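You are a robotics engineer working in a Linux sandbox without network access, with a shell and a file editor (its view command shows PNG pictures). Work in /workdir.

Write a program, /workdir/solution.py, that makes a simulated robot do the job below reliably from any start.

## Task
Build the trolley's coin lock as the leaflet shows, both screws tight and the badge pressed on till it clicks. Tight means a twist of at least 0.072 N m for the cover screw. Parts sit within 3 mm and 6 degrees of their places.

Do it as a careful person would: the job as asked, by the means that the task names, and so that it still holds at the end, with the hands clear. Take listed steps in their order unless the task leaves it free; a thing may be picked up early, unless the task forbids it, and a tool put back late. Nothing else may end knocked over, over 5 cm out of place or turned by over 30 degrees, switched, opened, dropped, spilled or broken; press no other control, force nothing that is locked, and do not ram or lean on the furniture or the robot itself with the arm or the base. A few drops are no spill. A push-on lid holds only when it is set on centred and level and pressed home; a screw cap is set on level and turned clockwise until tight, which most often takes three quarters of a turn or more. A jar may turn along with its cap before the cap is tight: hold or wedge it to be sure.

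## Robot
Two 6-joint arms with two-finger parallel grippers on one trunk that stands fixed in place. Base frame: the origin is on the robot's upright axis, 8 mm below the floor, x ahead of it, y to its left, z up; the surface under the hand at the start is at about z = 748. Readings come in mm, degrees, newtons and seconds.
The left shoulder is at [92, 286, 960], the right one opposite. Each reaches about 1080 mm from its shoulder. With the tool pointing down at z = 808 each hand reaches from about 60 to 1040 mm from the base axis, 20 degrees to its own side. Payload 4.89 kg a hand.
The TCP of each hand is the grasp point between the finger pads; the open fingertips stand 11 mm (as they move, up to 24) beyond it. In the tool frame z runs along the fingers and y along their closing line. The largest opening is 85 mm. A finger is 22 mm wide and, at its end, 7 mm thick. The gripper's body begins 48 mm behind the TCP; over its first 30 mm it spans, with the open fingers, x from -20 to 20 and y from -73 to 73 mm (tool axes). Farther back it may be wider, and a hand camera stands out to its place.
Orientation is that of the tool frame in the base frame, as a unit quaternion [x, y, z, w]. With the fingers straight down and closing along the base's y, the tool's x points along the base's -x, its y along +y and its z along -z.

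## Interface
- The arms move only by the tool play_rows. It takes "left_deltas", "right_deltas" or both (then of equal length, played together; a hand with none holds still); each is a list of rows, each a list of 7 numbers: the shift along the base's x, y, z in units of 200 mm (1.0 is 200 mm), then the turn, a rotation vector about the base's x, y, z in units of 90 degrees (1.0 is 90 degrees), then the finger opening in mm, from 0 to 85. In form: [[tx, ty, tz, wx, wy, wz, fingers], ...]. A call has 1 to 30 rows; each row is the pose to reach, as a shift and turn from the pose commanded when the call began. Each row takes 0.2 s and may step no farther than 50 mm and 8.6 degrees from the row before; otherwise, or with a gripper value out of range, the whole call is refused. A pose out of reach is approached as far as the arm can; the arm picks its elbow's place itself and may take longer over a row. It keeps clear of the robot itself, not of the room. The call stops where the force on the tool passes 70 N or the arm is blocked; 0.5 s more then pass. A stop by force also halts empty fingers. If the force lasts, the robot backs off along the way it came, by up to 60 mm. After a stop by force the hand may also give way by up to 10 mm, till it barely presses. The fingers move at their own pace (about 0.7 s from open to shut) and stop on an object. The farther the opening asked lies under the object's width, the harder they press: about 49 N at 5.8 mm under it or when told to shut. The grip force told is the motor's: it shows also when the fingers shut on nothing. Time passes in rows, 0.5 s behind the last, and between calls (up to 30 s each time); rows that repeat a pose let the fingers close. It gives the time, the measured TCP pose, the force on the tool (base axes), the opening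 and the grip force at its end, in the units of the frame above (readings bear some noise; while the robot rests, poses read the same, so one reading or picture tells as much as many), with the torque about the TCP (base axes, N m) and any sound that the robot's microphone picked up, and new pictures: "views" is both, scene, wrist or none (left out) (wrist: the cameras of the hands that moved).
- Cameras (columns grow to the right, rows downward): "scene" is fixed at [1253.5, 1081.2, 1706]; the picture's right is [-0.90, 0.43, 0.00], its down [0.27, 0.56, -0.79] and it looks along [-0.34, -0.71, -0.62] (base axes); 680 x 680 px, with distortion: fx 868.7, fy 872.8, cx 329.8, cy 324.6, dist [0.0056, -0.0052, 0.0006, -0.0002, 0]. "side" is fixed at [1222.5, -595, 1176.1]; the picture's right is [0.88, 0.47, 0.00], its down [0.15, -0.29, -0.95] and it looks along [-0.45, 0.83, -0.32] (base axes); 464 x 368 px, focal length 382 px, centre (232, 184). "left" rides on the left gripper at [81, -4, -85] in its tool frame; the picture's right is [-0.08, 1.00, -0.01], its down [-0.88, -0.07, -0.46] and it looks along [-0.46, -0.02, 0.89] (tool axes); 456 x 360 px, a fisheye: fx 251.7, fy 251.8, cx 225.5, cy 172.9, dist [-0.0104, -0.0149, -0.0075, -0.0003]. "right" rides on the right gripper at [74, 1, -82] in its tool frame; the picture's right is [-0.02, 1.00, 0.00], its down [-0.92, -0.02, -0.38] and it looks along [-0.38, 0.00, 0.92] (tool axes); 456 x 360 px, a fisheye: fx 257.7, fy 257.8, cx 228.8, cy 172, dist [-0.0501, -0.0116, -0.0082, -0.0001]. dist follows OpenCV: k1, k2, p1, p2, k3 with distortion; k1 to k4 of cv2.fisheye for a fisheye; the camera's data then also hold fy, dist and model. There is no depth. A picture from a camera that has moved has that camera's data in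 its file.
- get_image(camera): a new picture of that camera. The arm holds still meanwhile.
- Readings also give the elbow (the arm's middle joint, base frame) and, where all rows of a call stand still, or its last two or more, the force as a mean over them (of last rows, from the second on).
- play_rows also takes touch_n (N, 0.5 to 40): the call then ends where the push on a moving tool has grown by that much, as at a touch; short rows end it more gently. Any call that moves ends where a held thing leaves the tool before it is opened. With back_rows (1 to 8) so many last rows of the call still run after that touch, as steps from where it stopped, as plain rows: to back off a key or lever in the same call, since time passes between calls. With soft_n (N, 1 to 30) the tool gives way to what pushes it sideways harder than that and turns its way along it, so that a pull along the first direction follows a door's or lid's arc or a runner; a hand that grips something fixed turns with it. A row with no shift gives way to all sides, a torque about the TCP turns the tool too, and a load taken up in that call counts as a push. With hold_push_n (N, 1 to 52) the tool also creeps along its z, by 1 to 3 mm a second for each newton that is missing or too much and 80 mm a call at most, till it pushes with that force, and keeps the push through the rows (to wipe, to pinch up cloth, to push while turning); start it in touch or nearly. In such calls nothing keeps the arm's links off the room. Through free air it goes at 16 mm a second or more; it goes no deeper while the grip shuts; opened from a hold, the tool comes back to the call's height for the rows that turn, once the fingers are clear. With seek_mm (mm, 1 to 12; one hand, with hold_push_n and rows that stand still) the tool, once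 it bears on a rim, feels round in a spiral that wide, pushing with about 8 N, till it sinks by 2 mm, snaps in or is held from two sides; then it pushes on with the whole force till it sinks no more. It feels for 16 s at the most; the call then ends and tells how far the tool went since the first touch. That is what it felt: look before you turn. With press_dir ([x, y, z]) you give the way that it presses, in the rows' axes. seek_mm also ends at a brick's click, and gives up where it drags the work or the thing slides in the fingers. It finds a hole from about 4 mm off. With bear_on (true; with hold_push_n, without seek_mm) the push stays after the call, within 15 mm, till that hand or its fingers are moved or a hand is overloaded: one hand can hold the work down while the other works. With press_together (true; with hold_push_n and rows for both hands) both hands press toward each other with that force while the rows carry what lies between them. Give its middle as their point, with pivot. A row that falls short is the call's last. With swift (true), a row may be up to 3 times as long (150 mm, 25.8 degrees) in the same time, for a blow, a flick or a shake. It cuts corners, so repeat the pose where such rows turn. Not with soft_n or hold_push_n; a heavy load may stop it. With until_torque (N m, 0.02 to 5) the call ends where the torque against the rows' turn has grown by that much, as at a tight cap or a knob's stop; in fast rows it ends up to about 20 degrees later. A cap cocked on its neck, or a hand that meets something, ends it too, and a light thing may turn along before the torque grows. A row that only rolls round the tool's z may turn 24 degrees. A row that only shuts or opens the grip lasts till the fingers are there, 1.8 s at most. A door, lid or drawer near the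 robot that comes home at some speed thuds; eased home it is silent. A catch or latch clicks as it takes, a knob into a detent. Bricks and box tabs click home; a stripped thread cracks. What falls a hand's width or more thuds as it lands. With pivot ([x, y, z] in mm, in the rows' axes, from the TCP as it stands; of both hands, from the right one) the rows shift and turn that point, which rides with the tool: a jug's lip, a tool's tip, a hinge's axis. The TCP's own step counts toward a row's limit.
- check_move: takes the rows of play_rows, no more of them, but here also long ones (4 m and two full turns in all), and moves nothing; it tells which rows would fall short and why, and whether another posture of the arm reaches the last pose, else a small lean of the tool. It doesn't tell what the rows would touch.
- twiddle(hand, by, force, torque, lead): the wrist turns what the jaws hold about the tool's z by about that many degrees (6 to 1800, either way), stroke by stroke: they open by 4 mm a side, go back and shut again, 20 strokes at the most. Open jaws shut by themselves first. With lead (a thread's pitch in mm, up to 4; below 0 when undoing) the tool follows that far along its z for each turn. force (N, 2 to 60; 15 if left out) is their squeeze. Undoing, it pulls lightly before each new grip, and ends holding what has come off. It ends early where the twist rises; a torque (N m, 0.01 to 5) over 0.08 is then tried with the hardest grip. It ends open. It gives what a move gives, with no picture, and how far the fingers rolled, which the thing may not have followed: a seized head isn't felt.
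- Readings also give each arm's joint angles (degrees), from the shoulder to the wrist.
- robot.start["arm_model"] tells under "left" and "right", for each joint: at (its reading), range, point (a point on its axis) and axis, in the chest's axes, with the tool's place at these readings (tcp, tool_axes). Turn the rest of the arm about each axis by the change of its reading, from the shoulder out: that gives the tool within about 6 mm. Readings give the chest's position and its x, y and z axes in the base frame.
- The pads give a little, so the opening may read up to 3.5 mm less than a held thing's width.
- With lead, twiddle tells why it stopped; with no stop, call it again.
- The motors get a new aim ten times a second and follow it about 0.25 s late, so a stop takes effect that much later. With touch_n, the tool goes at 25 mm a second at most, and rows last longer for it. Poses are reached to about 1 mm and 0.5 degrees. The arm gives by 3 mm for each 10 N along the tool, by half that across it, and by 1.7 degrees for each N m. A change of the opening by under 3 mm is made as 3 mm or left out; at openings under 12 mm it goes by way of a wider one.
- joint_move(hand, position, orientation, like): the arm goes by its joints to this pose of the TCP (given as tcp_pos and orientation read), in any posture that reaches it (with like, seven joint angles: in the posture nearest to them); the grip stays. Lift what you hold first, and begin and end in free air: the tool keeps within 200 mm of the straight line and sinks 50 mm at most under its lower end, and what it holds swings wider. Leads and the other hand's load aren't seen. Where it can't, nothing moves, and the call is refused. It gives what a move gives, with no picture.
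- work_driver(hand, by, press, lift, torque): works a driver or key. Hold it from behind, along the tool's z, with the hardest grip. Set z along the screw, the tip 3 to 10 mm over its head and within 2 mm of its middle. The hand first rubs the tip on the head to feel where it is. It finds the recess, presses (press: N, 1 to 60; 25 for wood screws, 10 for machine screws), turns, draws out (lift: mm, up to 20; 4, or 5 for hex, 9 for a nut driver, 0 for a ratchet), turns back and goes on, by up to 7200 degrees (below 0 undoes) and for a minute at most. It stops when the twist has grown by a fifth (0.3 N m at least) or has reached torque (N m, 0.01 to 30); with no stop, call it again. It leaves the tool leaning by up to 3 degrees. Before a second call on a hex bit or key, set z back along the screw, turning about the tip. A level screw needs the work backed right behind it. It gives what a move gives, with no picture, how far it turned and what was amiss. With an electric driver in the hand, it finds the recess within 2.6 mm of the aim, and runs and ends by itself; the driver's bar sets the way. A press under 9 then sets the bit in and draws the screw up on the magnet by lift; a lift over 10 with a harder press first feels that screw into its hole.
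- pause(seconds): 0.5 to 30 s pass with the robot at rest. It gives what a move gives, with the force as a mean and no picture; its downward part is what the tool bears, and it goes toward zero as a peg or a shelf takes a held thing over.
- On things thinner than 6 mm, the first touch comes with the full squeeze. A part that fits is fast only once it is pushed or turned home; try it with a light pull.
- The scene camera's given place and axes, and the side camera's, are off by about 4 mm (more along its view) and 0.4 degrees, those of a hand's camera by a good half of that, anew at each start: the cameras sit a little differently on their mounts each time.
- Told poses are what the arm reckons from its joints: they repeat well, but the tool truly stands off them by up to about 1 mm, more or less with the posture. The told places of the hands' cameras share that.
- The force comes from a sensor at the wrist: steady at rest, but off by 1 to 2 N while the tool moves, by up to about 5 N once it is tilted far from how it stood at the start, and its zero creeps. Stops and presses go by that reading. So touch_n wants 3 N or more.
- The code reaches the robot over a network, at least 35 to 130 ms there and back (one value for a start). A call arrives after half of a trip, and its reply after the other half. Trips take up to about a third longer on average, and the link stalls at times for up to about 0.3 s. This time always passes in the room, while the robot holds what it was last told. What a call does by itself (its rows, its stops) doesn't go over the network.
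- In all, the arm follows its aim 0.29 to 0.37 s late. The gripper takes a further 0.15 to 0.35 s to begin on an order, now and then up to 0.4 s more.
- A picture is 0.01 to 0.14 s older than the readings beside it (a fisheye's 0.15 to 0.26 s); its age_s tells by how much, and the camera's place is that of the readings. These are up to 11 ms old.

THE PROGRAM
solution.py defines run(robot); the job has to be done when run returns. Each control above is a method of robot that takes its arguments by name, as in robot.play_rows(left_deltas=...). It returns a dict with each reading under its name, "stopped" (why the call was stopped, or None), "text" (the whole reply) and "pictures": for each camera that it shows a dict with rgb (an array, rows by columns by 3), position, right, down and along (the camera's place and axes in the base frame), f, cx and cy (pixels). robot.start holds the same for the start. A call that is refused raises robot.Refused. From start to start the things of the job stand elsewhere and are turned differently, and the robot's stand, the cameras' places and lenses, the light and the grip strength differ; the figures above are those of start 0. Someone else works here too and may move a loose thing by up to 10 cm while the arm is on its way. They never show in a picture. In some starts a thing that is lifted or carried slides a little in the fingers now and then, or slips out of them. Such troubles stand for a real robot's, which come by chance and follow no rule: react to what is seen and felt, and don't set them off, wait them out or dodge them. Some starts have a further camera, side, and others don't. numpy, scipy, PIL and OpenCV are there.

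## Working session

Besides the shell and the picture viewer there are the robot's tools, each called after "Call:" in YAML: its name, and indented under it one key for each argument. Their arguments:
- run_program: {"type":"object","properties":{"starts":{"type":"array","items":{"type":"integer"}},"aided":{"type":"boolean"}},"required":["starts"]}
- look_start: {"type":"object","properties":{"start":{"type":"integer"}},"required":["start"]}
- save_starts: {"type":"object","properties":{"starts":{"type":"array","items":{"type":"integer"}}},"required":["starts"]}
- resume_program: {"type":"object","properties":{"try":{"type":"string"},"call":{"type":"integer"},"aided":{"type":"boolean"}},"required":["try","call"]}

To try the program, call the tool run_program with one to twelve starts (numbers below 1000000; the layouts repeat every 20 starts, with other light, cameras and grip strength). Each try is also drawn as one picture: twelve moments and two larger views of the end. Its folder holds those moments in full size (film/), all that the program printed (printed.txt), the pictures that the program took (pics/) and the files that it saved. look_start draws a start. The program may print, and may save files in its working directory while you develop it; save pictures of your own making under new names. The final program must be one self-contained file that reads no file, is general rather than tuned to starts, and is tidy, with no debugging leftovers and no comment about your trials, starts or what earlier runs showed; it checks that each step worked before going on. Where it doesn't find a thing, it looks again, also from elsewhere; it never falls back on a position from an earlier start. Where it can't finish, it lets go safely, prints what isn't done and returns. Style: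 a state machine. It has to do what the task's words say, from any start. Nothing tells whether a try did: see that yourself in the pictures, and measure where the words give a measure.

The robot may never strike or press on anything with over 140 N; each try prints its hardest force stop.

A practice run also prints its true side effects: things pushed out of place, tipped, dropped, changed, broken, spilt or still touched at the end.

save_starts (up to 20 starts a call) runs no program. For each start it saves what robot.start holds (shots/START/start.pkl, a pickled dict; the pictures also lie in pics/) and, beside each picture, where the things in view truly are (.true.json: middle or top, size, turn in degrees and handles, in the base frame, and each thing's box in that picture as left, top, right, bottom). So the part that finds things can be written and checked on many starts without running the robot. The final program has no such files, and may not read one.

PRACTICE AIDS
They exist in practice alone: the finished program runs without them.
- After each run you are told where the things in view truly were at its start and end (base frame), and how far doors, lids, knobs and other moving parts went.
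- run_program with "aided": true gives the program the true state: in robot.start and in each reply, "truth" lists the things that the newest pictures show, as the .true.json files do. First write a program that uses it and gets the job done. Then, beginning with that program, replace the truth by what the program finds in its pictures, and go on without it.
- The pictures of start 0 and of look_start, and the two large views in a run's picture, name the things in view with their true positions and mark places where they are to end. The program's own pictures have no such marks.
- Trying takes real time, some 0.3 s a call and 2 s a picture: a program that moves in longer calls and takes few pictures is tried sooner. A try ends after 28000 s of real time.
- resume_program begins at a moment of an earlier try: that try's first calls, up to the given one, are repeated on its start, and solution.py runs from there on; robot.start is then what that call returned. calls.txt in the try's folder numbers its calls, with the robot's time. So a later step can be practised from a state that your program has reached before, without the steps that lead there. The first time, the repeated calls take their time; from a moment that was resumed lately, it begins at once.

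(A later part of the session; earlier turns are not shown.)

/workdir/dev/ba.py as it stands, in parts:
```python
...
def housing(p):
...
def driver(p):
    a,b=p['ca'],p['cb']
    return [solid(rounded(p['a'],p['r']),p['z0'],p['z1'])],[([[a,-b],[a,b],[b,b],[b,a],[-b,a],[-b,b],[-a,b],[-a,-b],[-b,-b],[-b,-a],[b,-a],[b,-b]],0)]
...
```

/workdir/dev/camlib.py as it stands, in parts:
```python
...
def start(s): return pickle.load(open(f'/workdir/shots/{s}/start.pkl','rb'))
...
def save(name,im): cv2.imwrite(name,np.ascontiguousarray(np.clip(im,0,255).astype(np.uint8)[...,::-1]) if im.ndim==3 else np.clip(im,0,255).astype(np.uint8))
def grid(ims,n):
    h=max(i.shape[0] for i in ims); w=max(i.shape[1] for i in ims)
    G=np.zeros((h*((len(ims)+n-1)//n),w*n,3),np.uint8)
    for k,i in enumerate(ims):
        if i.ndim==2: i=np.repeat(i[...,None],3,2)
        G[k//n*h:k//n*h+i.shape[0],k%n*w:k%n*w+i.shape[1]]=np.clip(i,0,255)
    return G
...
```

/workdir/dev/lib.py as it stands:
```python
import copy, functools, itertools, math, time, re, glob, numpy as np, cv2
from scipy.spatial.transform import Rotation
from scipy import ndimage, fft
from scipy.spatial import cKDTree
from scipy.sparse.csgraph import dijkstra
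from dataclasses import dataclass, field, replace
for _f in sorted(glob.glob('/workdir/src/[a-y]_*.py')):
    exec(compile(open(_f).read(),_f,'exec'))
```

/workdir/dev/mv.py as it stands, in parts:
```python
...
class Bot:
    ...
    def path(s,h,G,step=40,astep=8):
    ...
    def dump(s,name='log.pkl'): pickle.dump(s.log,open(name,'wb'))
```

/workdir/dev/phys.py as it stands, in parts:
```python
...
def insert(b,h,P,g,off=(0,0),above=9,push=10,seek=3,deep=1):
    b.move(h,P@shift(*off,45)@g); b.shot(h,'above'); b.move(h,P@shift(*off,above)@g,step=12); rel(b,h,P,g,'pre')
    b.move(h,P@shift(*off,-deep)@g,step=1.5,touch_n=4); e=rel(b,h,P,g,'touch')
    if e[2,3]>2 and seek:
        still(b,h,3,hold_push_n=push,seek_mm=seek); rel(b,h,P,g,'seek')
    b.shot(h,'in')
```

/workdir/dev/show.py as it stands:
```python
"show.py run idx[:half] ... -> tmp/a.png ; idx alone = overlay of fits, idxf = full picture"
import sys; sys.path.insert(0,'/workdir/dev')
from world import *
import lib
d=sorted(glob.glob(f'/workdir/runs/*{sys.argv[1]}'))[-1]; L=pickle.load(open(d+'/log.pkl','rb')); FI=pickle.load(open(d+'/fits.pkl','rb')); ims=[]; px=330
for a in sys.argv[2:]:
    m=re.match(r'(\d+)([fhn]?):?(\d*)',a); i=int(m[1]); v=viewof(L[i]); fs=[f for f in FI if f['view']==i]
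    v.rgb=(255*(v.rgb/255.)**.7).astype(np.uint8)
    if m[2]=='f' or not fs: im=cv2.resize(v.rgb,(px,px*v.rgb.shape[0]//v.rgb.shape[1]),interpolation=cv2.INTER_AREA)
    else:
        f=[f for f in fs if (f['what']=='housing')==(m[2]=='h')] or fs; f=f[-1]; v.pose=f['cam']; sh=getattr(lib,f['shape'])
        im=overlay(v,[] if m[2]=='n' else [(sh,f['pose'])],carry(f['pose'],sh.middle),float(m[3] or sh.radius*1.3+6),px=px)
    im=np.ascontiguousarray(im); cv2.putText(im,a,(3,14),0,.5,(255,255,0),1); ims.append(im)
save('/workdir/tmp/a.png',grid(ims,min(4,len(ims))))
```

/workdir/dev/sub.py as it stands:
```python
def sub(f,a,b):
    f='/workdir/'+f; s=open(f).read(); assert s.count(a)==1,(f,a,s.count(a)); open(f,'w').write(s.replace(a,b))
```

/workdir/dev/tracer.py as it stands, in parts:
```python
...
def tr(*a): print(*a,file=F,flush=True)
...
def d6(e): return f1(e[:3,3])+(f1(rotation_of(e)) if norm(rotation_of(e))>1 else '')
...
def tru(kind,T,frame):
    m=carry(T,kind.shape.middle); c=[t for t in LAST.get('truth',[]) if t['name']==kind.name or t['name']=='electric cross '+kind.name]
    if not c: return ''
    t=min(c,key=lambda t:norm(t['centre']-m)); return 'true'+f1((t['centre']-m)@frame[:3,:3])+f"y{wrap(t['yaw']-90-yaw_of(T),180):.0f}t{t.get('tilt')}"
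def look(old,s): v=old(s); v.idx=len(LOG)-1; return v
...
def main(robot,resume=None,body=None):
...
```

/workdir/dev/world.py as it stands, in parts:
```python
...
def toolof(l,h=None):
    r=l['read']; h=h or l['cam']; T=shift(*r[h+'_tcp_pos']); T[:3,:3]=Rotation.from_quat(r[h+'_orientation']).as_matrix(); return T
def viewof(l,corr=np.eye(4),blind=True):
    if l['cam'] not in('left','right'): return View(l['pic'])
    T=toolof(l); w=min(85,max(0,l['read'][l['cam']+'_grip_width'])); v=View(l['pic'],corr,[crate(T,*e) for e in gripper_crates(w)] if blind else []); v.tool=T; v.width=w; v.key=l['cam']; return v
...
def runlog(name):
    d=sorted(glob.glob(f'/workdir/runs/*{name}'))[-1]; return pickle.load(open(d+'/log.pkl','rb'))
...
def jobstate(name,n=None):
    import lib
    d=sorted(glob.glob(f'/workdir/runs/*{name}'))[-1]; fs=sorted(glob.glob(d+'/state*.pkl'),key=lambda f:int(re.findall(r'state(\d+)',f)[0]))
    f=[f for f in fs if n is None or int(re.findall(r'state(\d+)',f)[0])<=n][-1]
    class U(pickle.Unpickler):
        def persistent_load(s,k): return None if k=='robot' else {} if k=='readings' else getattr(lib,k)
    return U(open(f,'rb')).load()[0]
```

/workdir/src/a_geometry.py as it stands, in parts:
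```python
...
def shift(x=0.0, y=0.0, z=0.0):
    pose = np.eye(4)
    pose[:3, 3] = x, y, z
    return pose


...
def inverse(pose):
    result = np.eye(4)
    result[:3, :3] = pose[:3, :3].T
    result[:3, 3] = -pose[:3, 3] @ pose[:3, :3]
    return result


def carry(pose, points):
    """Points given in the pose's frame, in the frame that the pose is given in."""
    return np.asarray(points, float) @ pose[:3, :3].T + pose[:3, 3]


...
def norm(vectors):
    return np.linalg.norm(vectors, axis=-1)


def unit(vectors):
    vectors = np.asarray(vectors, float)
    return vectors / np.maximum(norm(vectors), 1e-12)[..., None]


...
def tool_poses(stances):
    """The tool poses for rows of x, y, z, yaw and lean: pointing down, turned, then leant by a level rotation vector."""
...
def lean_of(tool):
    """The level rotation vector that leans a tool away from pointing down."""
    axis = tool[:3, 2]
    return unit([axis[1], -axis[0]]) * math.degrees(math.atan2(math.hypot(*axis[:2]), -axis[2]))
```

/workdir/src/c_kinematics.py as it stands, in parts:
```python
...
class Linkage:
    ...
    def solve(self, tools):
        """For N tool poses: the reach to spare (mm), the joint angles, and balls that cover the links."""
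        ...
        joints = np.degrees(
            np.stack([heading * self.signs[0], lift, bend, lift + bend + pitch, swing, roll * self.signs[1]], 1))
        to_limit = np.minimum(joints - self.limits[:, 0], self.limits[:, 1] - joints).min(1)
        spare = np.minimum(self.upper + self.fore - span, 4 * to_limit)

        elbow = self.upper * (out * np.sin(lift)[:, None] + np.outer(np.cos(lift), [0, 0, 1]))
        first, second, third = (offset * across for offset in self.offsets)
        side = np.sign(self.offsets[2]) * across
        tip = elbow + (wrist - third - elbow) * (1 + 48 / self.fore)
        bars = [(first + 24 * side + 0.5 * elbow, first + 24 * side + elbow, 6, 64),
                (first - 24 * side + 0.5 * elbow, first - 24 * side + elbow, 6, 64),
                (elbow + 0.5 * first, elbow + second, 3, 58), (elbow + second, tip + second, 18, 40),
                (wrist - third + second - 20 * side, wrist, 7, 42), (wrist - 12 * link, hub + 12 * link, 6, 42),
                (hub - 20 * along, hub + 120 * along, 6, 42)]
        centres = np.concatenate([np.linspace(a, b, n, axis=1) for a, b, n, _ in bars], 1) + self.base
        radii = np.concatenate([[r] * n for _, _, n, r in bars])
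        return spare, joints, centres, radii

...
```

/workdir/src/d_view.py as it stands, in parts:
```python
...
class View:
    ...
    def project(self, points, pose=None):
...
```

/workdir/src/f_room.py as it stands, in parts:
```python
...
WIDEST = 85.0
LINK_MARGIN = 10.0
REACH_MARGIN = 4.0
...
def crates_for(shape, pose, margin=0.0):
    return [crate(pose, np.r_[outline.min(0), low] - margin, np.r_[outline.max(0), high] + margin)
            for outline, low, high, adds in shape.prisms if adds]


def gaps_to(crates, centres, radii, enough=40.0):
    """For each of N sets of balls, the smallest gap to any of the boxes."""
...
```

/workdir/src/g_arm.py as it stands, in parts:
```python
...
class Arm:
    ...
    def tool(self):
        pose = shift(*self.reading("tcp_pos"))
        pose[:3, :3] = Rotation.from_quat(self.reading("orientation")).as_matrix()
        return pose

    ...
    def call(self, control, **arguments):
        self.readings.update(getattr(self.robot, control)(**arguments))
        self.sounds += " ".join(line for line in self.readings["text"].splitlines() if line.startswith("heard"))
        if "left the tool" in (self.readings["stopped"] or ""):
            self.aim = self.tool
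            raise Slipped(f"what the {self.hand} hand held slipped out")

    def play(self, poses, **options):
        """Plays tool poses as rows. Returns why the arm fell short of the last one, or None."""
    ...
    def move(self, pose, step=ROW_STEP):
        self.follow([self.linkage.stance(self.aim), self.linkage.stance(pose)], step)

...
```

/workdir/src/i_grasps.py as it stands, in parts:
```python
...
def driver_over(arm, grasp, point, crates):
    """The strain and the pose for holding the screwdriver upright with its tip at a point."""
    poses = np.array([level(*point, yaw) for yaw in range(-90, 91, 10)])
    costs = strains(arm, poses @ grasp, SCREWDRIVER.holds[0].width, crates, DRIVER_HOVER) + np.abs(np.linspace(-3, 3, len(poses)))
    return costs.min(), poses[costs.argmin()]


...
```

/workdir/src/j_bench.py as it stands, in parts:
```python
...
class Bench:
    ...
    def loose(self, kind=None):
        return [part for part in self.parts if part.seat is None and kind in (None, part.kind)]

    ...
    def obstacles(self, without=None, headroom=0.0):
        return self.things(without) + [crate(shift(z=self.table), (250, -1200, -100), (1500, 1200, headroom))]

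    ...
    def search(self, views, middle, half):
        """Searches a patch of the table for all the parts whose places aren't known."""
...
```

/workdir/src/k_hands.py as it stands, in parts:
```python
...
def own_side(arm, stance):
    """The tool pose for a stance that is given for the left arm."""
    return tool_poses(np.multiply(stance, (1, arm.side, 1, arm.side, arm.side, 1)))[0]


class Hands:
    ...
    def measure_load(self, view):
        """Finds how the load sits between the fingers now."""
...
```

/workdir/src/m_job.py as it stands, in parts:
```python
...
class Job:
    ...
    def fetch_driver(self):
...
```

```bash
cd /workdir && python - <<'E'
import sys; sys.path.insert(0,'dev')
from world import *
np.set_printoptions(suppress=True,precision=1,linewidth=200)
L=runlog('023_start64')
for i in (87,88,91,92): T=toolof(L[i]); print(i,T[:3,3],lean_of(T),L[i]['read']['left_joint angles'])
j=jobstate('023_start64',180); B=j.bench; a=j.hands.arms[0]
for z in (761,803):
    T=tool_poses([784,161,z,142,15,19]); sp,jo,c,r=a.linkage.solve(T); cr=crates_for(DRIVER,B.driver.pose)
    g=np.array([gaps_to(cr,c[:,i:i+1],r[i:i+1])[0] for i in range(len(r))]); print(jo,g.argmin(),g.min(),c[0,g.argmin()])
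for l in L[56:61]: print(l['call'],toolof(l)[:3,3],[ (t['centre'],t['yaw'],t.get('tilt')) for t in l['read']['truth'] if t['name']=='electric cross screwdriver'])
E
sed -n 181,192p runs/023_start64/calls.txt; grep -n "leant" -B2 runs/023_start64/trace.txt | head
cat > dev/exp.py <<'E'
import tracer
from tracer import *
def magnet(j):
    h,b=j.hands,j.bench
    j.fetch_driver(); a=h.arm
    for seat in list(j.slack):
        screw=b.loose(COVER_SCREW)[0]; head=carry(screw.pose,[0,0,33])
        c,goal=driver_over(a,j.way.grasp,head,b.obstacles(screw)); tr('cost',c)
        h.go(shift(z=DRIVER_HOVER)@goal@inverse(h.in_hand)); h.measure_load(a.look())
        a.move(shift(z=5)@goal@inverse(h.in_hand),step=6); a.look()
        a.call('work_driver',hand=a.hand,by=90,press=5,lift=20); a.aim=a.tool; tr('picked',d6(inverse(goal)@a.tool@h.in_hand),LAST['time_s']); a.look()
        a.move(shift(z=45)@goal@inverse(h.in_hand),step=12); a.look(); screw.seat=seat
        head=carry(b.housing@seat,[0,0,33+24.5])
        c,goal=driver_over(a,j.way.grasp,head,b.obstacles(screw)); tr('cost',c)
        a.move(shift(z=head[2]+15-(a.aim@h.in_hand)[2,3])@a.aim); a.move(shift(z=15)@goal@inverse(h.in_hand)); h.measure_load(a.look())
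        a.move(shift(z=5)@goal@inverse(h.in_hand),step=6); a.look(); tr(tru(COVER_SCREW,b.housing@seat,b.housing))
        a.call('work_driver',hand=a.hand,by=7200,press=10,lift=15); a.aim=a.tool; tr('driven',d6(inverse(goal)@a.tool@h.in_hand),LAST['time_s']); a.look(); tr(tru(COVER_SCREW,b.housing@seat,b.housing))
        a.move(shift(z=10)@goal@inverse(h.in_hand),step=12); a.look()
E
cat > dev/res.sh <<'E'
cat > /workdir/solution.py <<X
import sys; sys.path.insert(0,'/workdir/dev')
import tracer${3:+,exp}
def run(robot): tracer.main(robot${1:+,'/workdir/runs/$1/state$2.pkl'}${3:+,exp.$3})
X
E
sh dev/res.sh 023_start63 275 magnet; ls runs/023_start63/state27*
```

```text
87 [ 812.6  -25.2 1016.3] [-1.3 -6.9] [22.2, 54.6, 0.0, 29.9, 91.4, 91.5, 23.1]
88 [ 789.3  -19.  1006.3] [ -3.  -14.1] [22.8, 44.3, 0.0, 52.7, 111.2, 92.7, 24.3]
91 [ 806.8  -65.2 1018.4] [-5.2 -5.8] [23.7, 58.3, 0.0, 22.7, 88.3, 87.6, -5.5]
92 [795.5 -69.  922.6] [-10.8 -11.3] [23.4, 51.2, 0.0, 52.9, 118.8, 84.6, -5.4]
[[ 12.8  65.4  42.1  85.4 100.1 156.8]] 31 18.39970745971347 [ 820.4  239.4 1012.7]
[[ 12.8  63.1  40.3  81.3 100.1 156.8]] 0 40.0 [ 208.8  219.9 1056.1]
180 [887.8 -77.5 877.4] [([787.0, 278.0, 895.0], 84.0, 0)]
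184 [693.1 214.8 853.2] [([787.0, 278.0, 895.0], 84.0, 0)]
186 [784.  161.2 802.9] [([787.0, 278.0, 895.0], 84.0, 0)]
190 [784.4 161.  761. ] [([783.0, 276.0, 895.0], 146.0, 2)]
192 [784.3 161.  802.6] [([783.0, 276.0, 895.0], 158.0, 2)]
181 392.3 s play_rows
182 399.2 s play_rows
183 400.2 s play_rows
184 400.2 s get_image
185 403.8 s play_rows
186 403.8 s get_image
187 407.3 s play_rows
188 408.8 s play_rows
189 411.2 s play_rows
190 411.3 s get_image
191 413.6 s play_rows
192 413.7 s get_image
61-plan lock cover call 180 t 383
62-  take left cost 51 stance [784 161 761 142  15  19] (42, 0, 15)
63:    > the left forearm leant on something, up to 13 N
64:    > the left forearm leant on something, up to 8 N
65:    > the left forearm leant on something, up to 7 N
runs/023_start63/state275.pkl
```

Call:
resume_program:
  try: "023_start63"
  call: 275
  aided: true

```text
start 63: the program crashed; ended at 726 s after 19 calls; force stops 0; side effects: lock tools power is still touched; picture: runs/024_start63/film.png
truly, at the start (base frame, mm): coin drawer middle [1004.0, -12.0, 755.0], turned 117.0 degrees; locking slide middle [895.0, -157.0, 755.0], turned 60.0 degrees; chain anchor middle [988.0, -202.0, 755.0], turned 72.0 degrees; pawl buffer middle [892.0, 238.0, 758.0], turned 91.0 degrees; pawl middle [790.0, -108.0, 752.0], turned 105.0 degrees; pawl buffer middle [891.0, 283.0, 758.0], turned 91.0 degrees; pawl middle [861.0, -215.0, 752.0], turned 72.0 degrees; guide plate middle [799.0, -317.0, 752.0], turned 74.0 degrees; lock cover middle [649.0, 248.0, 761.0], turned 96.0 degrees; cover screw middle [894.0, 148.0, 767.0], turned 91.0 degrees; cover screw middle [893.0, 193.0, 767.0], turned 91.0 degrees; coin badge middle [976.0, 346.0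, 753.0], turned 70.0 degrees; leaflet middle [594.0, -50.0, 884.0], turned 100.0 degrees; electric cross screwdriver middle [741.0, 352.0, 906.0], turned 91.0 degrees; way bar (green end pushed in: it drives in; red: o middle [746.0, 353.0, 856.0], slid to 5.0 (shut -5.0, open 5.0); stock carton middle [556.0, -428.0, 801.0], turned 37.0 degrees
truly, at the end (base frame, mm): coin drawer middle [829.0, 36.0, 810.0], turned 91.0 degrees; locking slide middle [774.0, 36.0, 810.0], turned 91.0 degrees; chain anchor middle [730.0, 35.0, 810.0], turned 91.0 degrees; pawl middle [772.0, 23.0, 812.0], turned 91.0 degrees; pawl middle [771.0, 48.0, 812.0], turned 91.0 degrees; guide plate middle [771.0, 36.0, 823.0], turned 91.0 degrees; lock cover middle [786.0, 36.0, 821.0], turned 91.0 degrees; cover screw middle [893.0, 148.0, 767.0], turned -91.0 degrees; cover screw middle [893.0, 193.0, 767.0], turned 91.0 degrees; coin badge middle [976.0, 346.0, 753.0], turned 70.0 degrees; electric cross screwdriver middle [891.0, 151.0, 976.0], turned 67.0 degrees; way bar (green end pushed in: it drives in; red: o middle [896.0, 149.0, 926.0], slid to 5.0 (shut -5.0, open 5.0); electric cross screwdriver shaft middle [891.0, 150.0, 872.0], turned to -567.3 degrees (shut 0.0, open 360.0); cross screwdriver middle [737.0, 437.0, 848.0], turned 91.0 degrees; stock carton middle [556.0, -428.0, 801.0], turned 37.0 degrees; leaflet middle [594.0, -50.0, 884.0], turned 100.0 degrees
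truly, parts that move: way bar (green end pushed in: it drives in; red: o slides from -5 (shut) to 5 (open) mm: 5 at the start, 5 to 5 on the way, 5 at the end; electric cross screwdriver shaft turns from 0 (shut) to 360 (open) degrees: 0 at the start, -567.3 to 0 on the way, -567.3 at the end
Traceback (most recent call last):
  File "solution.py", line 3, in run
    def run(robot): tracer.main(robot,'/workdir/runs/023_start63/state275.pkl',exp.magnet)
                    ~~~~~~~~~~~^^^^^^^^^^^^^^^^^^^^^^^^^^^^^^^^^^^^^^^^^^^^^^^^^^^^^^^^^^^
  File "/workdir/dev/tracer.py", line 110, in main
    body(JOB) if body else JOB.run()
    ~~~~^^^^^
  File "/workdir/dev/exp.py", line 12, in magnet
    a.move(shift(z=45)@goal@inverse(h.in_hand),step=12); a.look(); screw.seat=seat
    ~~~~~~^^^^^^^^^^^^^^^^^^^^^^^^^^^^^^^^^^^^^^^^^^^^^
  File "/workdir/src/g_arm.py", line 128, in move
    self.follow([self.linkage.stance(self.aim), self.linkage.stance(pose)], step)
    ~~~~~~~~~~~^^^^^^^^^^^^^^^^^^^^^^^^^^^^^^^^^^^^^^^^^^^^^^^^^^^^^^^^^^^^^^^^^^
  File "/workdir/src/g_arm.py", line 125, in follow
    raise Trouble(f"the {self.hand} arm was stopped ({short})")
lib.Trouble: the left arm was stopped (out of reach)
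```

```bash
cd /workdir && cat runs/024_start63/trace.txt | cut -c1-250; python - <<'E'
import sys; sys.path.insert(0,'dev')
from world import *
np.set_printoptions(suppress=True,precision=1,linewidth=200)
L=runlog('024_start63')
for i in range(5,len(L)): T=toolof(L[i]); print(i,T[:3,3],lean_of(T),L[i]['read']['left_joint angles'])
L=runlog('023_start63')
for i in (99,100,103,104): T=toolof(L[i]); print(i,T[:3,3],lean_of(T),L[i]['read']['left_joint angles'])
E
```

```text
fetch_driver cover screw call 275 t 608
  #0 housing 0.83 (1.3,0.1,0.2)
  take left cost 0 stance [741 352 938   1   0   0] (0, 0, 185)
  w 46.1/45 F 44.7 (-0.8,0,0.7)
  #4 load w46.1 0.63(0,-0.1,0)(0,-0.1,-0.2) true(-0.1,0.5,-45.4)y0t0
cost 6.00428287441731
  #5 load w46.1 0.70(0.1,0.1,0)(0,0,0) true(-0.4,0.6,-44.1)y-0t1
    > turned: 0.0
    > stopped: nothing hangs on the bit
picked (-1.4,0.6,39.9)(-1.3,-0.8,-67.1) 723.6
    > left hand out of reach, approached as far as the arm can: row 9 (row 9: joint 3 at its end (1 is at the shoulder); short by 3.0 mm and 7.0 degrees)
  SLID 294 (0.2,0.7,2.1) tilt 1 0
END calls 294 pics 8 t 726 real 586
5 [895.7 149.5 983.4] [0.  0.6] [9.1, 67.5, 0.0, 7.1, 74.0, 89.9, 8.1]
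6 [895.8 149.9 970.2] [0.  0.7] [9.1, 65.3, 0.0, 13.6, 78.2, 89.9, 7.6]
7 [ 892.8  153.3 1006.4] [-1.   0.2] [8.7, 67.1, 0.0, 4.5, 71.5, 89.0, -58.7]
99 [ 805.7   56.6 1028.9] [0.3 0.2] [16.8, 51.0, 0.0, 32.6, 83.4, 90.2, 16.8]
100 [ 803.1   53.4 1018. ] [ 1.  -0.6] [17.3, 50.2, 0.0, 35.8, 86.2, 91.1, 18.4]
103 [ 804.2   16.1 1027.5] [ 0.5 -0.7] [19.6, 54.8, 0.0, 25.9, 81.2, 90.6, 19.8]
104 [ 801.    14.3 1018.3] [ 0.7 -1.4] [19.9, 53.3, 0.0, 30.2, 84.6, 91.1, 21.2]
```

```bash
cd /workdir
python - <<'E'
import sys; sys.path.insert(0,'dev')
from world import *
np.set_printoptions(suppress=True,precision=1,linewidth=200)
L=runlog('023_start64'); l=L[59]; print(l['read']['left_joint angles'],l['read']['left_elbow'],lean_of(toolof(l)))
j=jobstate('023_start64',180); B=j.bench; a=j.hands.arms[0]; k=a.linkage
sp,jo,c,r=k.solve(toolof(l)); print(jo,k.offsets,k.base); print(c[0,[12,14,15,28,29,30,31,32,33,34,39,40,45,46,51]]); print(B.driver.pose[:3,3])
print([t for t in L[58]['read']['truth'] if 'screwdriver' in t['name']])
print(start(4)['arm_model']['left']['point'])
E
cat > dev/exp.py <<'E'
import tracer
from tracer import *
def snap(j):
    for c in ('scene','side','right'):
        try: j.robot.get_image(camera=c)
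        except Exception as e: tr(e)
    a=j.hands.arms[1]; a.aim=a.tool
    a.move(tool_poses([850,-300,1050,90,0,0])[0]); a.move(tool_poses([900,-150,1000,90,70,0])[0]); a.look()
E
sh dev/res.sh 023_start64 180 snap
```

```text
[12.8, 65.1, 0.0, 42.7, 86.2, 100.0, 156.4] [433.8, 327.9, 1139.0] [14.8 18.6]
[[ 12.8  65.1  42.7  86.2 100.  156.4]] [-138.    -7.  -134.1] [ 60.  419.9 960. ]
[[ 420.5  267.2 1139.3]
 [ 434.2  327.7 1139.3]
 [ 434.2  327.7 1139.3]
 [ 746.6  256.7 1036.4]
 [ 770.7  251.2 1028.5]
 [ 794.7  245.7 1020.6]
 [ 818.7  240.3 1012.7]
 [ 842.8  234.8 1004.7]
 [ 802.6  264.5 1019.4]
 [ 797.2  240.5 1019.4]
 [ 770.   121.  1019.4]
 [ 759.1  123.5 1023.8]
 [ 871.6   97.9  978.1]
 [ 867.    95.4 1000.9]
 [ 822.9  130.4  872.7]]
[788.2 278.3 741. ]
[{'name': 'electric cross screwdriver shaft', 'centre': [787.0, 278.0, 791.0], 'moves': 'turns', 'axis': [0.01, 0.0, 1.0], 'pivot': [786.0, 278.0, 742.0], 'now': 0.0, 'shut_open': [0.0, 360.0]}, {'name': 'electric cross screwdriver', 'centre': [787.0, 278.0, 895.0], 'size': [42.0, 42.0, 134.0], 'yaw': 84.0, 'tilt': 0, 'foot_top_z': [827.0, 962.0]}, {'name': 'cross screwdriver', 'centre': [794.0, 363.0, 837.0], 'size': [32.0, 28.0, 190.0], 'yaw': 84.0, 'tilt': 1, 'foot_top_z': [741.0, 932.0]}]
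[[60.0, 420.0, 0.0], [38.0, 283.8, 0.0], [38.0, 283.8, 0.0], [60.9, 412.8, 425.0], [441.5, 351.2, 354.5], [421.2, 225.8, 354.5], [519.9, 209.8, 254.6]]
```

```bash
cd /workdir && sed -i 's/\[900,-150,1000,90,70,0\]/[790,-80,1005,90,65,0]/' dev/exp.py
```

```text
(no output)
```

Call:
resume_program:
  try: "023_start64"
  call: 190
  aided: true

```text
start 64: the program ran to its end; ended at 420 s after 6 calls; force stops 0; side effects: lock cover is still touched; lock tools power is still touched; picture: runs/025_start64/film.png
truly, at the start (base frame, mm): coin drawer middle [767.0, -278.0, 743.0], turned 69.0 degrees; locking slide middle [825.0, -218.0, 743.0], turned 89.0 degrees; chain anchor middle [866.0, -395.0, 743.0], turned 113.0 degrees; pawl buffer middle [922.0, 145.0, 747.0], turned 84.0 degrees; pawl middle [770.0, -235.0, 741.0], turned 71.0 degrees; pawl buffer middle [927.0, 190.0, 747.0], turned 84.0 degrees; pawl middle [890.0, -172.0, 741.0], turned 114.0 degrees; guide plate middle [862.0, -300.0, 741.0], turned 130.0 degrees; lock cover middle [747.0, 190.0, 749.0], turned 51.0 degrees; cover screw middle [912.0, 56.0, 755.0], turned 84.0 degrees; cover screw middle [917.0, 100.0, 755.0], turned 84.0 degrees; coin badge middle [1022.0, 233.0, 741.0], turned 85.0 degrees; electric cross screwdriver middle [787.0, 278.0, 895.0], turned 84.0 degrees; leaflet middle [584.0, -163.0, 862.0], turned 85.0 degrees; way bar (green end pushed in: it drives in; red: o middle [792.0, 278.0, 844.0], slid to 5.0 (shut -5.0, open 5.0); stock carton middle [500.0, -533.0, 791.0], turned 82.0 degrees
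truly, at the end (base frame, mm): coin drawer middle [834.0, -47.0, 798.0], turned 83.0 degrees; locking slide middle [779.0, -40.0, 798.0], turned 84.0 degrees; chain anchor middle [735.0, -35.0, 798.0], turned 84.0 degrees; pawl buffer middle [769.0, -18.0, 799.0], turned 84.0 degrees; pawl middle [775.0, -52.0, 801.0], turned 84.0 degrees; pawl buffer middle [764.0, -60.0, 799.0], turned 84.0 degrees; pawl middle [778.0, -27.0, 801.0], turned 84.0 degrees; guide plate middle [776.0, -40.0, 811.0], turned 84.0 degrees; lock cover middle [747.0, 190.0, 749.0], turned 51.0 degrees; cover screw middle [912.0, 56.0, 755.0], turned 84.0 degrees; cover screw middle [917.0, 100.0, 755.0], turned 84.0 degrees; coin badge middle [1022.0, 233.0, 741.0], turned 85.0 degrees; electric cross screwdriver shaft middle [786.0, 278.0, 791.0], turned to -3243.5 degrees (shut 0.0, open 360.0); way bar (green end pushed in: it drives in; red: o middle [787.0, 281.0, 844.0], slid to 5.0 (shut -5.0, open 5.0); electric cross screwdriver middle [783.0, 276.0, 895.0], turned 145.0 degrees; cross screwdriver middle [794.0, 363.0, 837.0], turned 84.0 degrees
truly, parts that move: way bar (green end pushed in: it drives in; red: o slides from -5 (shut) to 5 (open) mm: 5 at the start, 5 to 5 on the way, 5 at the end; electric cross screwdriver shaft turns from 0 (shut) to 360 (open) degrees: 0 at the start, -3243.5 to 0 on the way, -3243.5 at the end
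```

```bash
cd /workdir && cat runs/025_start64/trace.txt; python - <<'E'
import sys; sys.path.insert(0,'dev')
from world import *
L=runlog('025_start64'); j=jobstate('023_start64',180); k=j.hands.arms[0].linkage; ims=[]
for l in L:
    v=viewof(l,j.hands.arms[1].correction) ; sp,jo,c,r=k.solve(toolof(l,'left')); z=3
    q=v.project(np.array([800,240,990.])).round().astype(int); im=cv2.resize(v.rgb,None,fx=z,fy=z,interpolation=cv2.INTER_CUBIC)
    for i in (28,32,33,39):
        cv2.circle(im,tuple(((v.project(c[0,i])+.5)*z).round().astype(int)),int(z*r[i]*v.focal[0]/norm(c[0,i]-v.eye)),(255,0,255),1)
    im=np.pad(im,((400,400),(400,400),(0,0))); h=330 if l['cam']=='right' else 250; x,y=q*z+400; ims.append(cv2.resize(im[y-h:y+h,x-h:x+h],(430,430),interpolation=cv2.INTER_AREA))
save('tmp/a.png',grid(ims,3))
E
```

```text
    > the left forearm leant on something, up to 7 N
    > the left forearm leant on something, up to 7 N
END calls 186 pics 4 t 420 real 363
```

View /workdir/tmp/a.png

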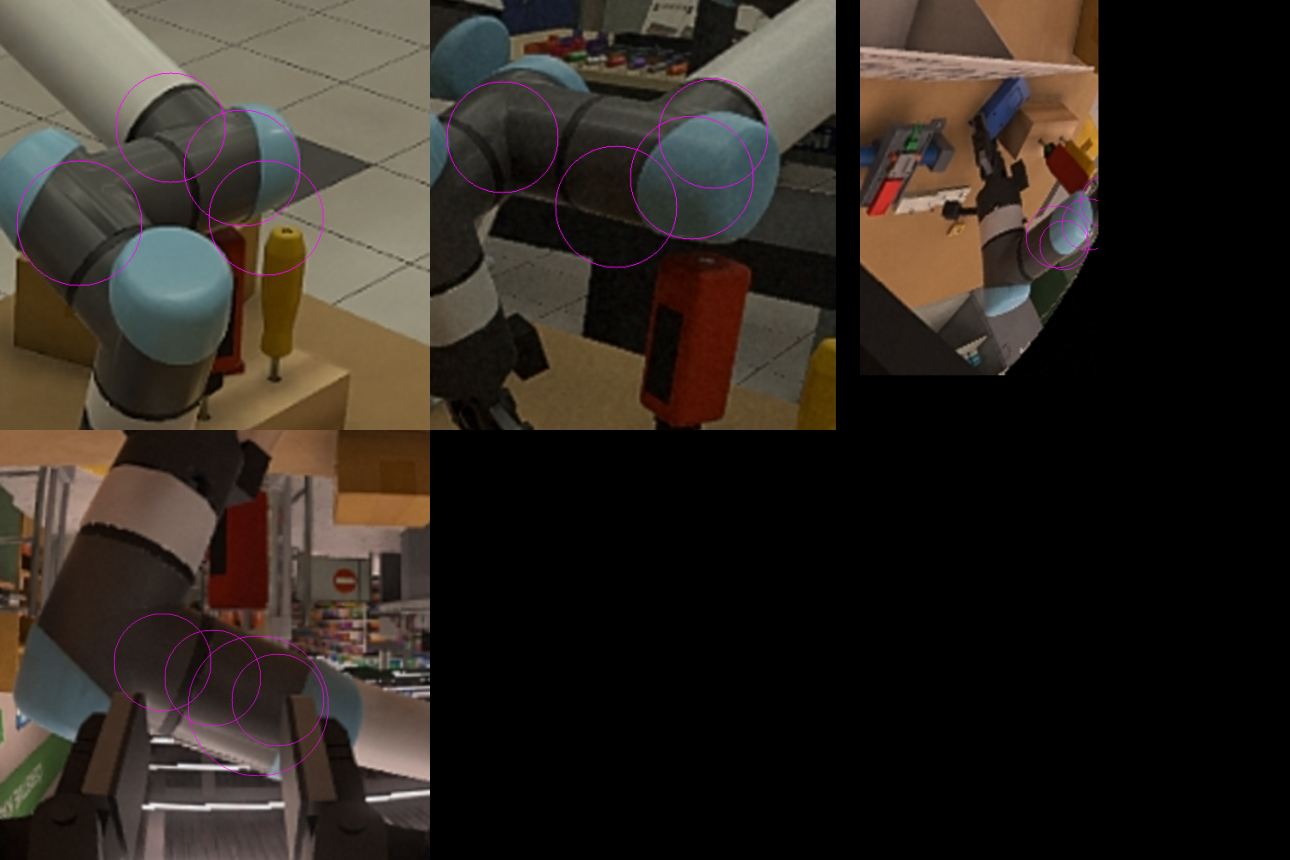

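```bash
cd /workdir && cat > dev/exp.py <<'E'
import tracer
from tracer import *
def probe(j):
    a=j.hands.arms[0]; k=a.linkage; out=[]
    j.hands.arms[1].move(own_side(j.hands.arms[1],PARKING))
    D=[t for t in LAST['truth'] if t['name']=='electric cross screwdriver'][0]; top=np.r_[D['centre'][:2],D['foot_top_z'][1]]
    o=np.r_[unit(top[:2]-k.base[:2]),0]; ac=np.array([-o[1],o[0],0]); hd=np.degrees(np.arctan2(o[1],o[0]))
    def pose(s,u,h):
        want=top+s*o+u*ac+[0,0,h]; T=tool_poses([*(want+250*o-130*ac),hd,50*o[1],-50*o[0]])[0]
        for _ in range(12):
            c=k.solve(T)[2][0]; T=shift(*(want-(c[33]+(c[39]-c[33])*20/147)))@T
        return T
    a.move(shift(z=1150-a.aim[2,3])@a.aim); a.move(pose(0,0,200))
    for s,u in [(0,0),(0,-45),(0,-65),(0,-85),(-45,0),(-65,0),(-85,0),(-100,0),(-60,-60),(35,0),(35,-55),(-60,55),(0,127),(-50,127),(0,185)]:
        try:
            a.move(pose(s,u,130)); a.move(pose(s,u,85))
            for h in range(82,10,-4):
                a.play([pose(s,u,h)]); m=re.search('left (.*) leant',LAST['text']) ; st=LAST['stopped']
                if m or st: break
            print(s,u,h,m and m[1],st,LAST['left_joint angles'][1]+LAST['left_joint angles'][3]); out.append((a.tool,m and m[1]))
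            a.move(pose(s,u,130))
        except Trouble as e: print(s,u,e); a.aim=a.tool
    pickle.dump(out,open('probe.pkl','wb'))
E
cat > solution.py <<X
import sys; sys.path.insert(0,'/workdir/dev')
import tracer,exp
def run(robot): tracer.main(robot,None,exp.probe)
X
```

```text
(no output)
```

Call:
run_program:
  starts: [63]
  aided: true

```text
start 63: the program ran to its end; ended at 250 s after 224 calls; force stops 0; side effects: none; picture: runs/026_start63/film.png
truly, at the start (base frame, mm): coin drawer middle [1004.0, -12.0, 755.0], turned 117.0 degrees; locking slide middle [895.0, -157.0, 755.0], turned 60.0 degrees; chain anchor middle [988.0, -202.0, 755.0], turned 72.0 degrees; pawl buffer middle [892.0, 238.0, 758.0], turned 91.0 degrees; pawl middle [790.0, -108.0, 752.0], turned 105.0 degrees; pawl buffer middle [891.0, 283.0, 758.0], turned 91.0 degrees; pawl middle [861.0, -215.0, 752.0], turned 72.0 degrees; guide plate middle [799.0, -317.0, 752.0], turned 74.0 degrees; lock cover middle [649.0, 248.0, 761.0], turned 96.0 degrees; cover screw middle [894.0, 148.0, 767.0], turned 91.0 degrees; cover screw middle [893.0, 193.0, 767.0], turned 91.0 degrees; coin badge middle [976.0, 346.0, 753.0], turned 70.0 degrees; leaflet middle [594.0, -50.0, 884.0], turned 100.0 degrees; electric cross screwdriver middle [741.0, 352.0, 906.0], turned 91.0 degrees; way bar (green end pushed in: it drives in; red: o middle [746.0, 353.0, 856.0], slid to 5.0 (shut -5.0, open 5.0); stock carton middle [556.0, -428.0, 801.0], turned 37.0 degrees
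truly, at the end (base frame, mm): coin drawer middle [1004.0, -12.0, 755.0], turned 117.0 degrees; locking slide middle [895.0, -157.0, 755.0], turned 60.0 degrees; chain anchor middle [988.0, -202.0, 755.0], turned 72.0 degrees; pawl middle [790.0, -108.0, 752.0], turned 105.0 degrees; pawl middle [861.0, -215.0, 752.0], turned 72.0 degrees; guide plate middle [799.0, -317.0, 752.0], turned 74.0 degrees; lock cover middle [649.0, 248.0, 761.0], turned 96.0 degrees; cover screw middle [894.0, 148.0, 767.0], turned 91.0 degrees; cover screw middle [893.0, 193.0, 767.0], turned 91.0 degrees; coin badge middle [976.0, 346.0, 753.0], turned 70.0 degrees; electric cross screwdriver middle [742.0, 354.0, 906.0], turned 164.0 degrees; cross screwdriver middle [737.0, 437.0, 848.0], turned 91.0 degrees; stock carton middle [556.0, -428.0, 801.0], turned 37.0 degrees; electric cross screwdriver shaft middle [740.0, 352.0, 802.0], turned to -2736.1 degrees (shut 0.0, open 360.0)
truly, parts that move: way bar (green end pushed in: it drives in; red: o slides from -5 (shut) to 5 (open) mm: 5 at the start, 5 to 5 on the way, 5 at the end; electric cross screwdriver shaft turns from 0 (shut) to 360 (open) degrees: 0 at the start, -2736.1 to 0 on the way, -2736.1 at the end
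0 0 62 forearm None 117.69999999999999
0 -45 54 forearm None 118.1
0 -65 42 forearm None 119.3
0 -85 14 None None 121.5
-45 0 62 forearm None 123.0
-65 0 54 forearm None 125.89999999999999
-85 0 22 forearm None 131.4
-100 0 14 None None 133.8
-60 -60 14 None None 129.2
35 0 54 forearm None 113.3
35 -55 42 forearm None 114.5
-60 55 22 forearm None 128.6
0 127 58 forearm None 116.3
-50 127 46 forearm None 123.7
0 185 34 forearm None 117.1
```

```bash
cd /workdir
python - <<'E'
import sys; sys.path.insert(0,'dev')
from sub import sub
sub('src/c_kinematics.py','(1 + 48 / self.fore)','(1 + 13 / self.fore)')
sub('src/c_kinematics.py','''(elbow + second, tip + second, 18, 40),
                (wrist - third + second - 20 * side, wrist, 7, 42), (wrist - 12 * link, hub + 12 * link, 6, 42),
                (hub - 20 * along, hub + 120 * along, 6, 42)]''','''(elbow + second, tip + second, 16, 59),
                (wrist - third + second, wrist, 5, 48), (wrist - 4 * link, hub, 5, 58),
                (hub + 25 * along, hub + 120 * along, 5, 46)]''')
sub('src/f_room.py','LINK_MARGIN = 10.0','LINK_MARGIN = 7.0')
E
cat tmp/plan.py; (python tmp/plan.py 0 1 2 3 4 5 6 7 8 9 > tmp/o1 2>&1 &  python tmp/plan.py 10 11 12 13 14 15 16 17 18 19 > tmp/o2 2>&1; wait); cat tmp/o1 tmp/o2 | cut -c1-260
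```

```text
import sys; sys.path.insert(0,'dev')
from world import *
def desc(w): 
    T=w.start@w.grasp; return f"{w.arm.hand[0].upper()}{w.cost:.0f}/l{norm(lean_of(T)):.0f}"
for s in map(int,sys.argv[1:]):
    W=fullworld(s)
    if 'leaflet' not in W: continue
    C=crates_of(W); H=W['housing']; C['housing']=prism_crates(HOUSING,H); arms=[FakeArm(h,k) for h,k in links(s).items()]; used=set(); out=[]; t=time.time()
    for kind,seat in STEPS:
        i=next(i for i,p in enumerate(W['parts']) if p[0]==kind.name and i not in used); used.add(i); P=W['parts'][i][2]; cr=flat(C,[i])
        se=seatings(arms,kind,H@seat,cr); txt=''
        def free(T): return gaps_to(flat(C,[i,'table']),carry(T,kind.shape.points[::9])[None],0)[0]>18
        for k in range(3):
            d=pickings(se,[P@turn(z=a) for a in kind.turns],cr)
            if d and d[0].cost<25+10*k: txt+=desc(d[0]); break
            w=find_shifting(arms,kind,P,se,cr,free)
            if w is None: txt+='NONE'; break
            txt+=f"{desc(w)}s{wrap(yaw_of(w.start)-yaw_of(P)):.0f}>{np.round(w.goal[:2,3]-P[:2,3])}{wrap(yaw_of(w.goal)-yaw_of(w.start)):.0f}>"; P=w.goal
        if k: out.append(kind.name.split()[-1][:3]+':'+txt)
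        C[i]=prism_crates(kind.shape,H@seat)
    print(s,*out,f'{time.time()-t:.0f}s')
0 anc:R37/l12s0>[-60. -25.]0>R0/l0 sli:L38/l24s0>[-100.    0.]0>L0/l0 cov:L51/l24s0>[-71. -71.]-45>L0/l0 9s
1 anc:R87/l42s6>[-104. -107.]-45>R10/l3 paw:R27/l6s0>[-115.   44.]90>L3/l3 paw:R12/l0s0>[-25.  60.]0>L3/l3 9s
2 3s
3 anc:R27/l18s0>[-65.   0.]0>R0/l0 dra:L109/l36s-24>[-124. -127.]-90>R0/l0 8s
4 cov:L59/l6s-12>[-40. -40.]0>L0/l0 bad:L120/l48s18>[-54. 129.]0>L3/l3 8s
5 cov:L55/l24s0>[190.   0.]90>L0/l0 6s
6 sli:R82/l36s-18>[-71. -71.]0>R0/l0 dra:L54/l30s0>[-168.  -61.]-90>L0/l0 8s
7 cov:L37/l6s0>[  0. -35.]0>R0/l0 bad:L81/l36s18>[-71.  71.]-20>L0/l0 8s
8 pla:L31/l18s0>[-46.  50.]20>L0/l0 5s
9 4s
10 4s
11 dra:R37/l18s0>[-98.  96.]20>L3/l3 6s
12 anc:L44/l18s0>[46. 46.]0>L0/l0 cov:L44/l24s0>[-129.  -54.]-20>L0/l0 9s
13 bad:L50/l12s-12>[-25.  60.]-45>L1/l0 6s
14 anc:R42/l30s0>[-101.  -34.]45>R0/l0 5s
15 anc:L55/l30s0>[-126.  131.]-45>L3/l3 5s
16 buf:L89/l48s0>[-140.    0.]20>R0/l0 5s
17 bad:R33/l24s0>[-65.   0.]0>R0/l0 7s
18 cov:L60/l24s0>[177. 177.]90>L0/l0 7s
19 paw:L92/l42s0>[ -2. 267.]-90>L8/l6 bad:R50/l30s0>[-92.  38.]0>R0/l0 8s
```

```bash
cd /workdir && python dev/show.py 023_start66 43:14 43n:14 30:24 30n:24 48:24 47f && cp tmp/a.png tmp/b.png && python dev/show.py 023_start64 75:22 75n:22 && python - <<'E'
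import cv2,numpy as np
a=cv2.imread('/workdir/tmp/b.png'); b=cv2.imread('/workdir/tmp/a.png'); a[330:660,660:]=b[:330,:660]; cv2.imwrite('/workdir/tmp/a.png',a)
E
grep -n "def overlay" -A14 dev/ba.py
```

```text
5:def overlay(view,items,P,half,px=380,blinds=(),gain=1.0,found=False):
6-    P=np.asarray(P,float); c=view.project(P); r=half*view.focal[0]/norm(P-view.eye); s=px/(2*r)
7-    M=np.array([[s,0,-(c[0]-r)*s],[0,s,-(c[1]-r)*s]])
8-    im=np.clip(cv2.warpAffine(view.rgb,M,(px,px),flags=cv2.INTER_CUBIC)*gain,0,255).astype(np.uint8)
9-    for sh,T in items:
10-        m=EdgeMatch(view,sh,T,1.5,blinds); uv=view.project(carry(T,m.points))*s+M[:,2]; e=m.errors(T)
11-        for p,w,ee in zip(uv,m.strength,e):
12-            cv2.circle(im,tuple(np.round(p*16).astype(int)),14,(0,255,0) if w>.5 and abs(ee)<.8 else (255,0,255),-1,cv2.LINE_AA,4)
13-    return im
14-def bundle(make,par,free,groups,corr=None,spread=(3,3,3,.05,.05,3),camspread=(2,2,2,.3,.3,.3),reaches=(6,4,3,2,1.5,1.5),perview=0,verbose=True,**kw):
15-    """groups: list of (pose,[views]); views have .key for the camera's correction"""
16-    par=dict(par); keys=sorted({v.key for _,vs in groups for v in vs}); corr=corr or {}
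17-    nv=sum(len(vs) for _,vs in groups)
18-    sp=np.r_[np.tile(spread,len(groups)),np.tile(camspread,len(keys)),np.full(len(free),2.),np.full(3*nv if perview else 0,perview)]
19-    x=np.zeros(len(sp)); o1=6*len(groups); o2=o1+6*len(keys); o3=o2+len(free)
```

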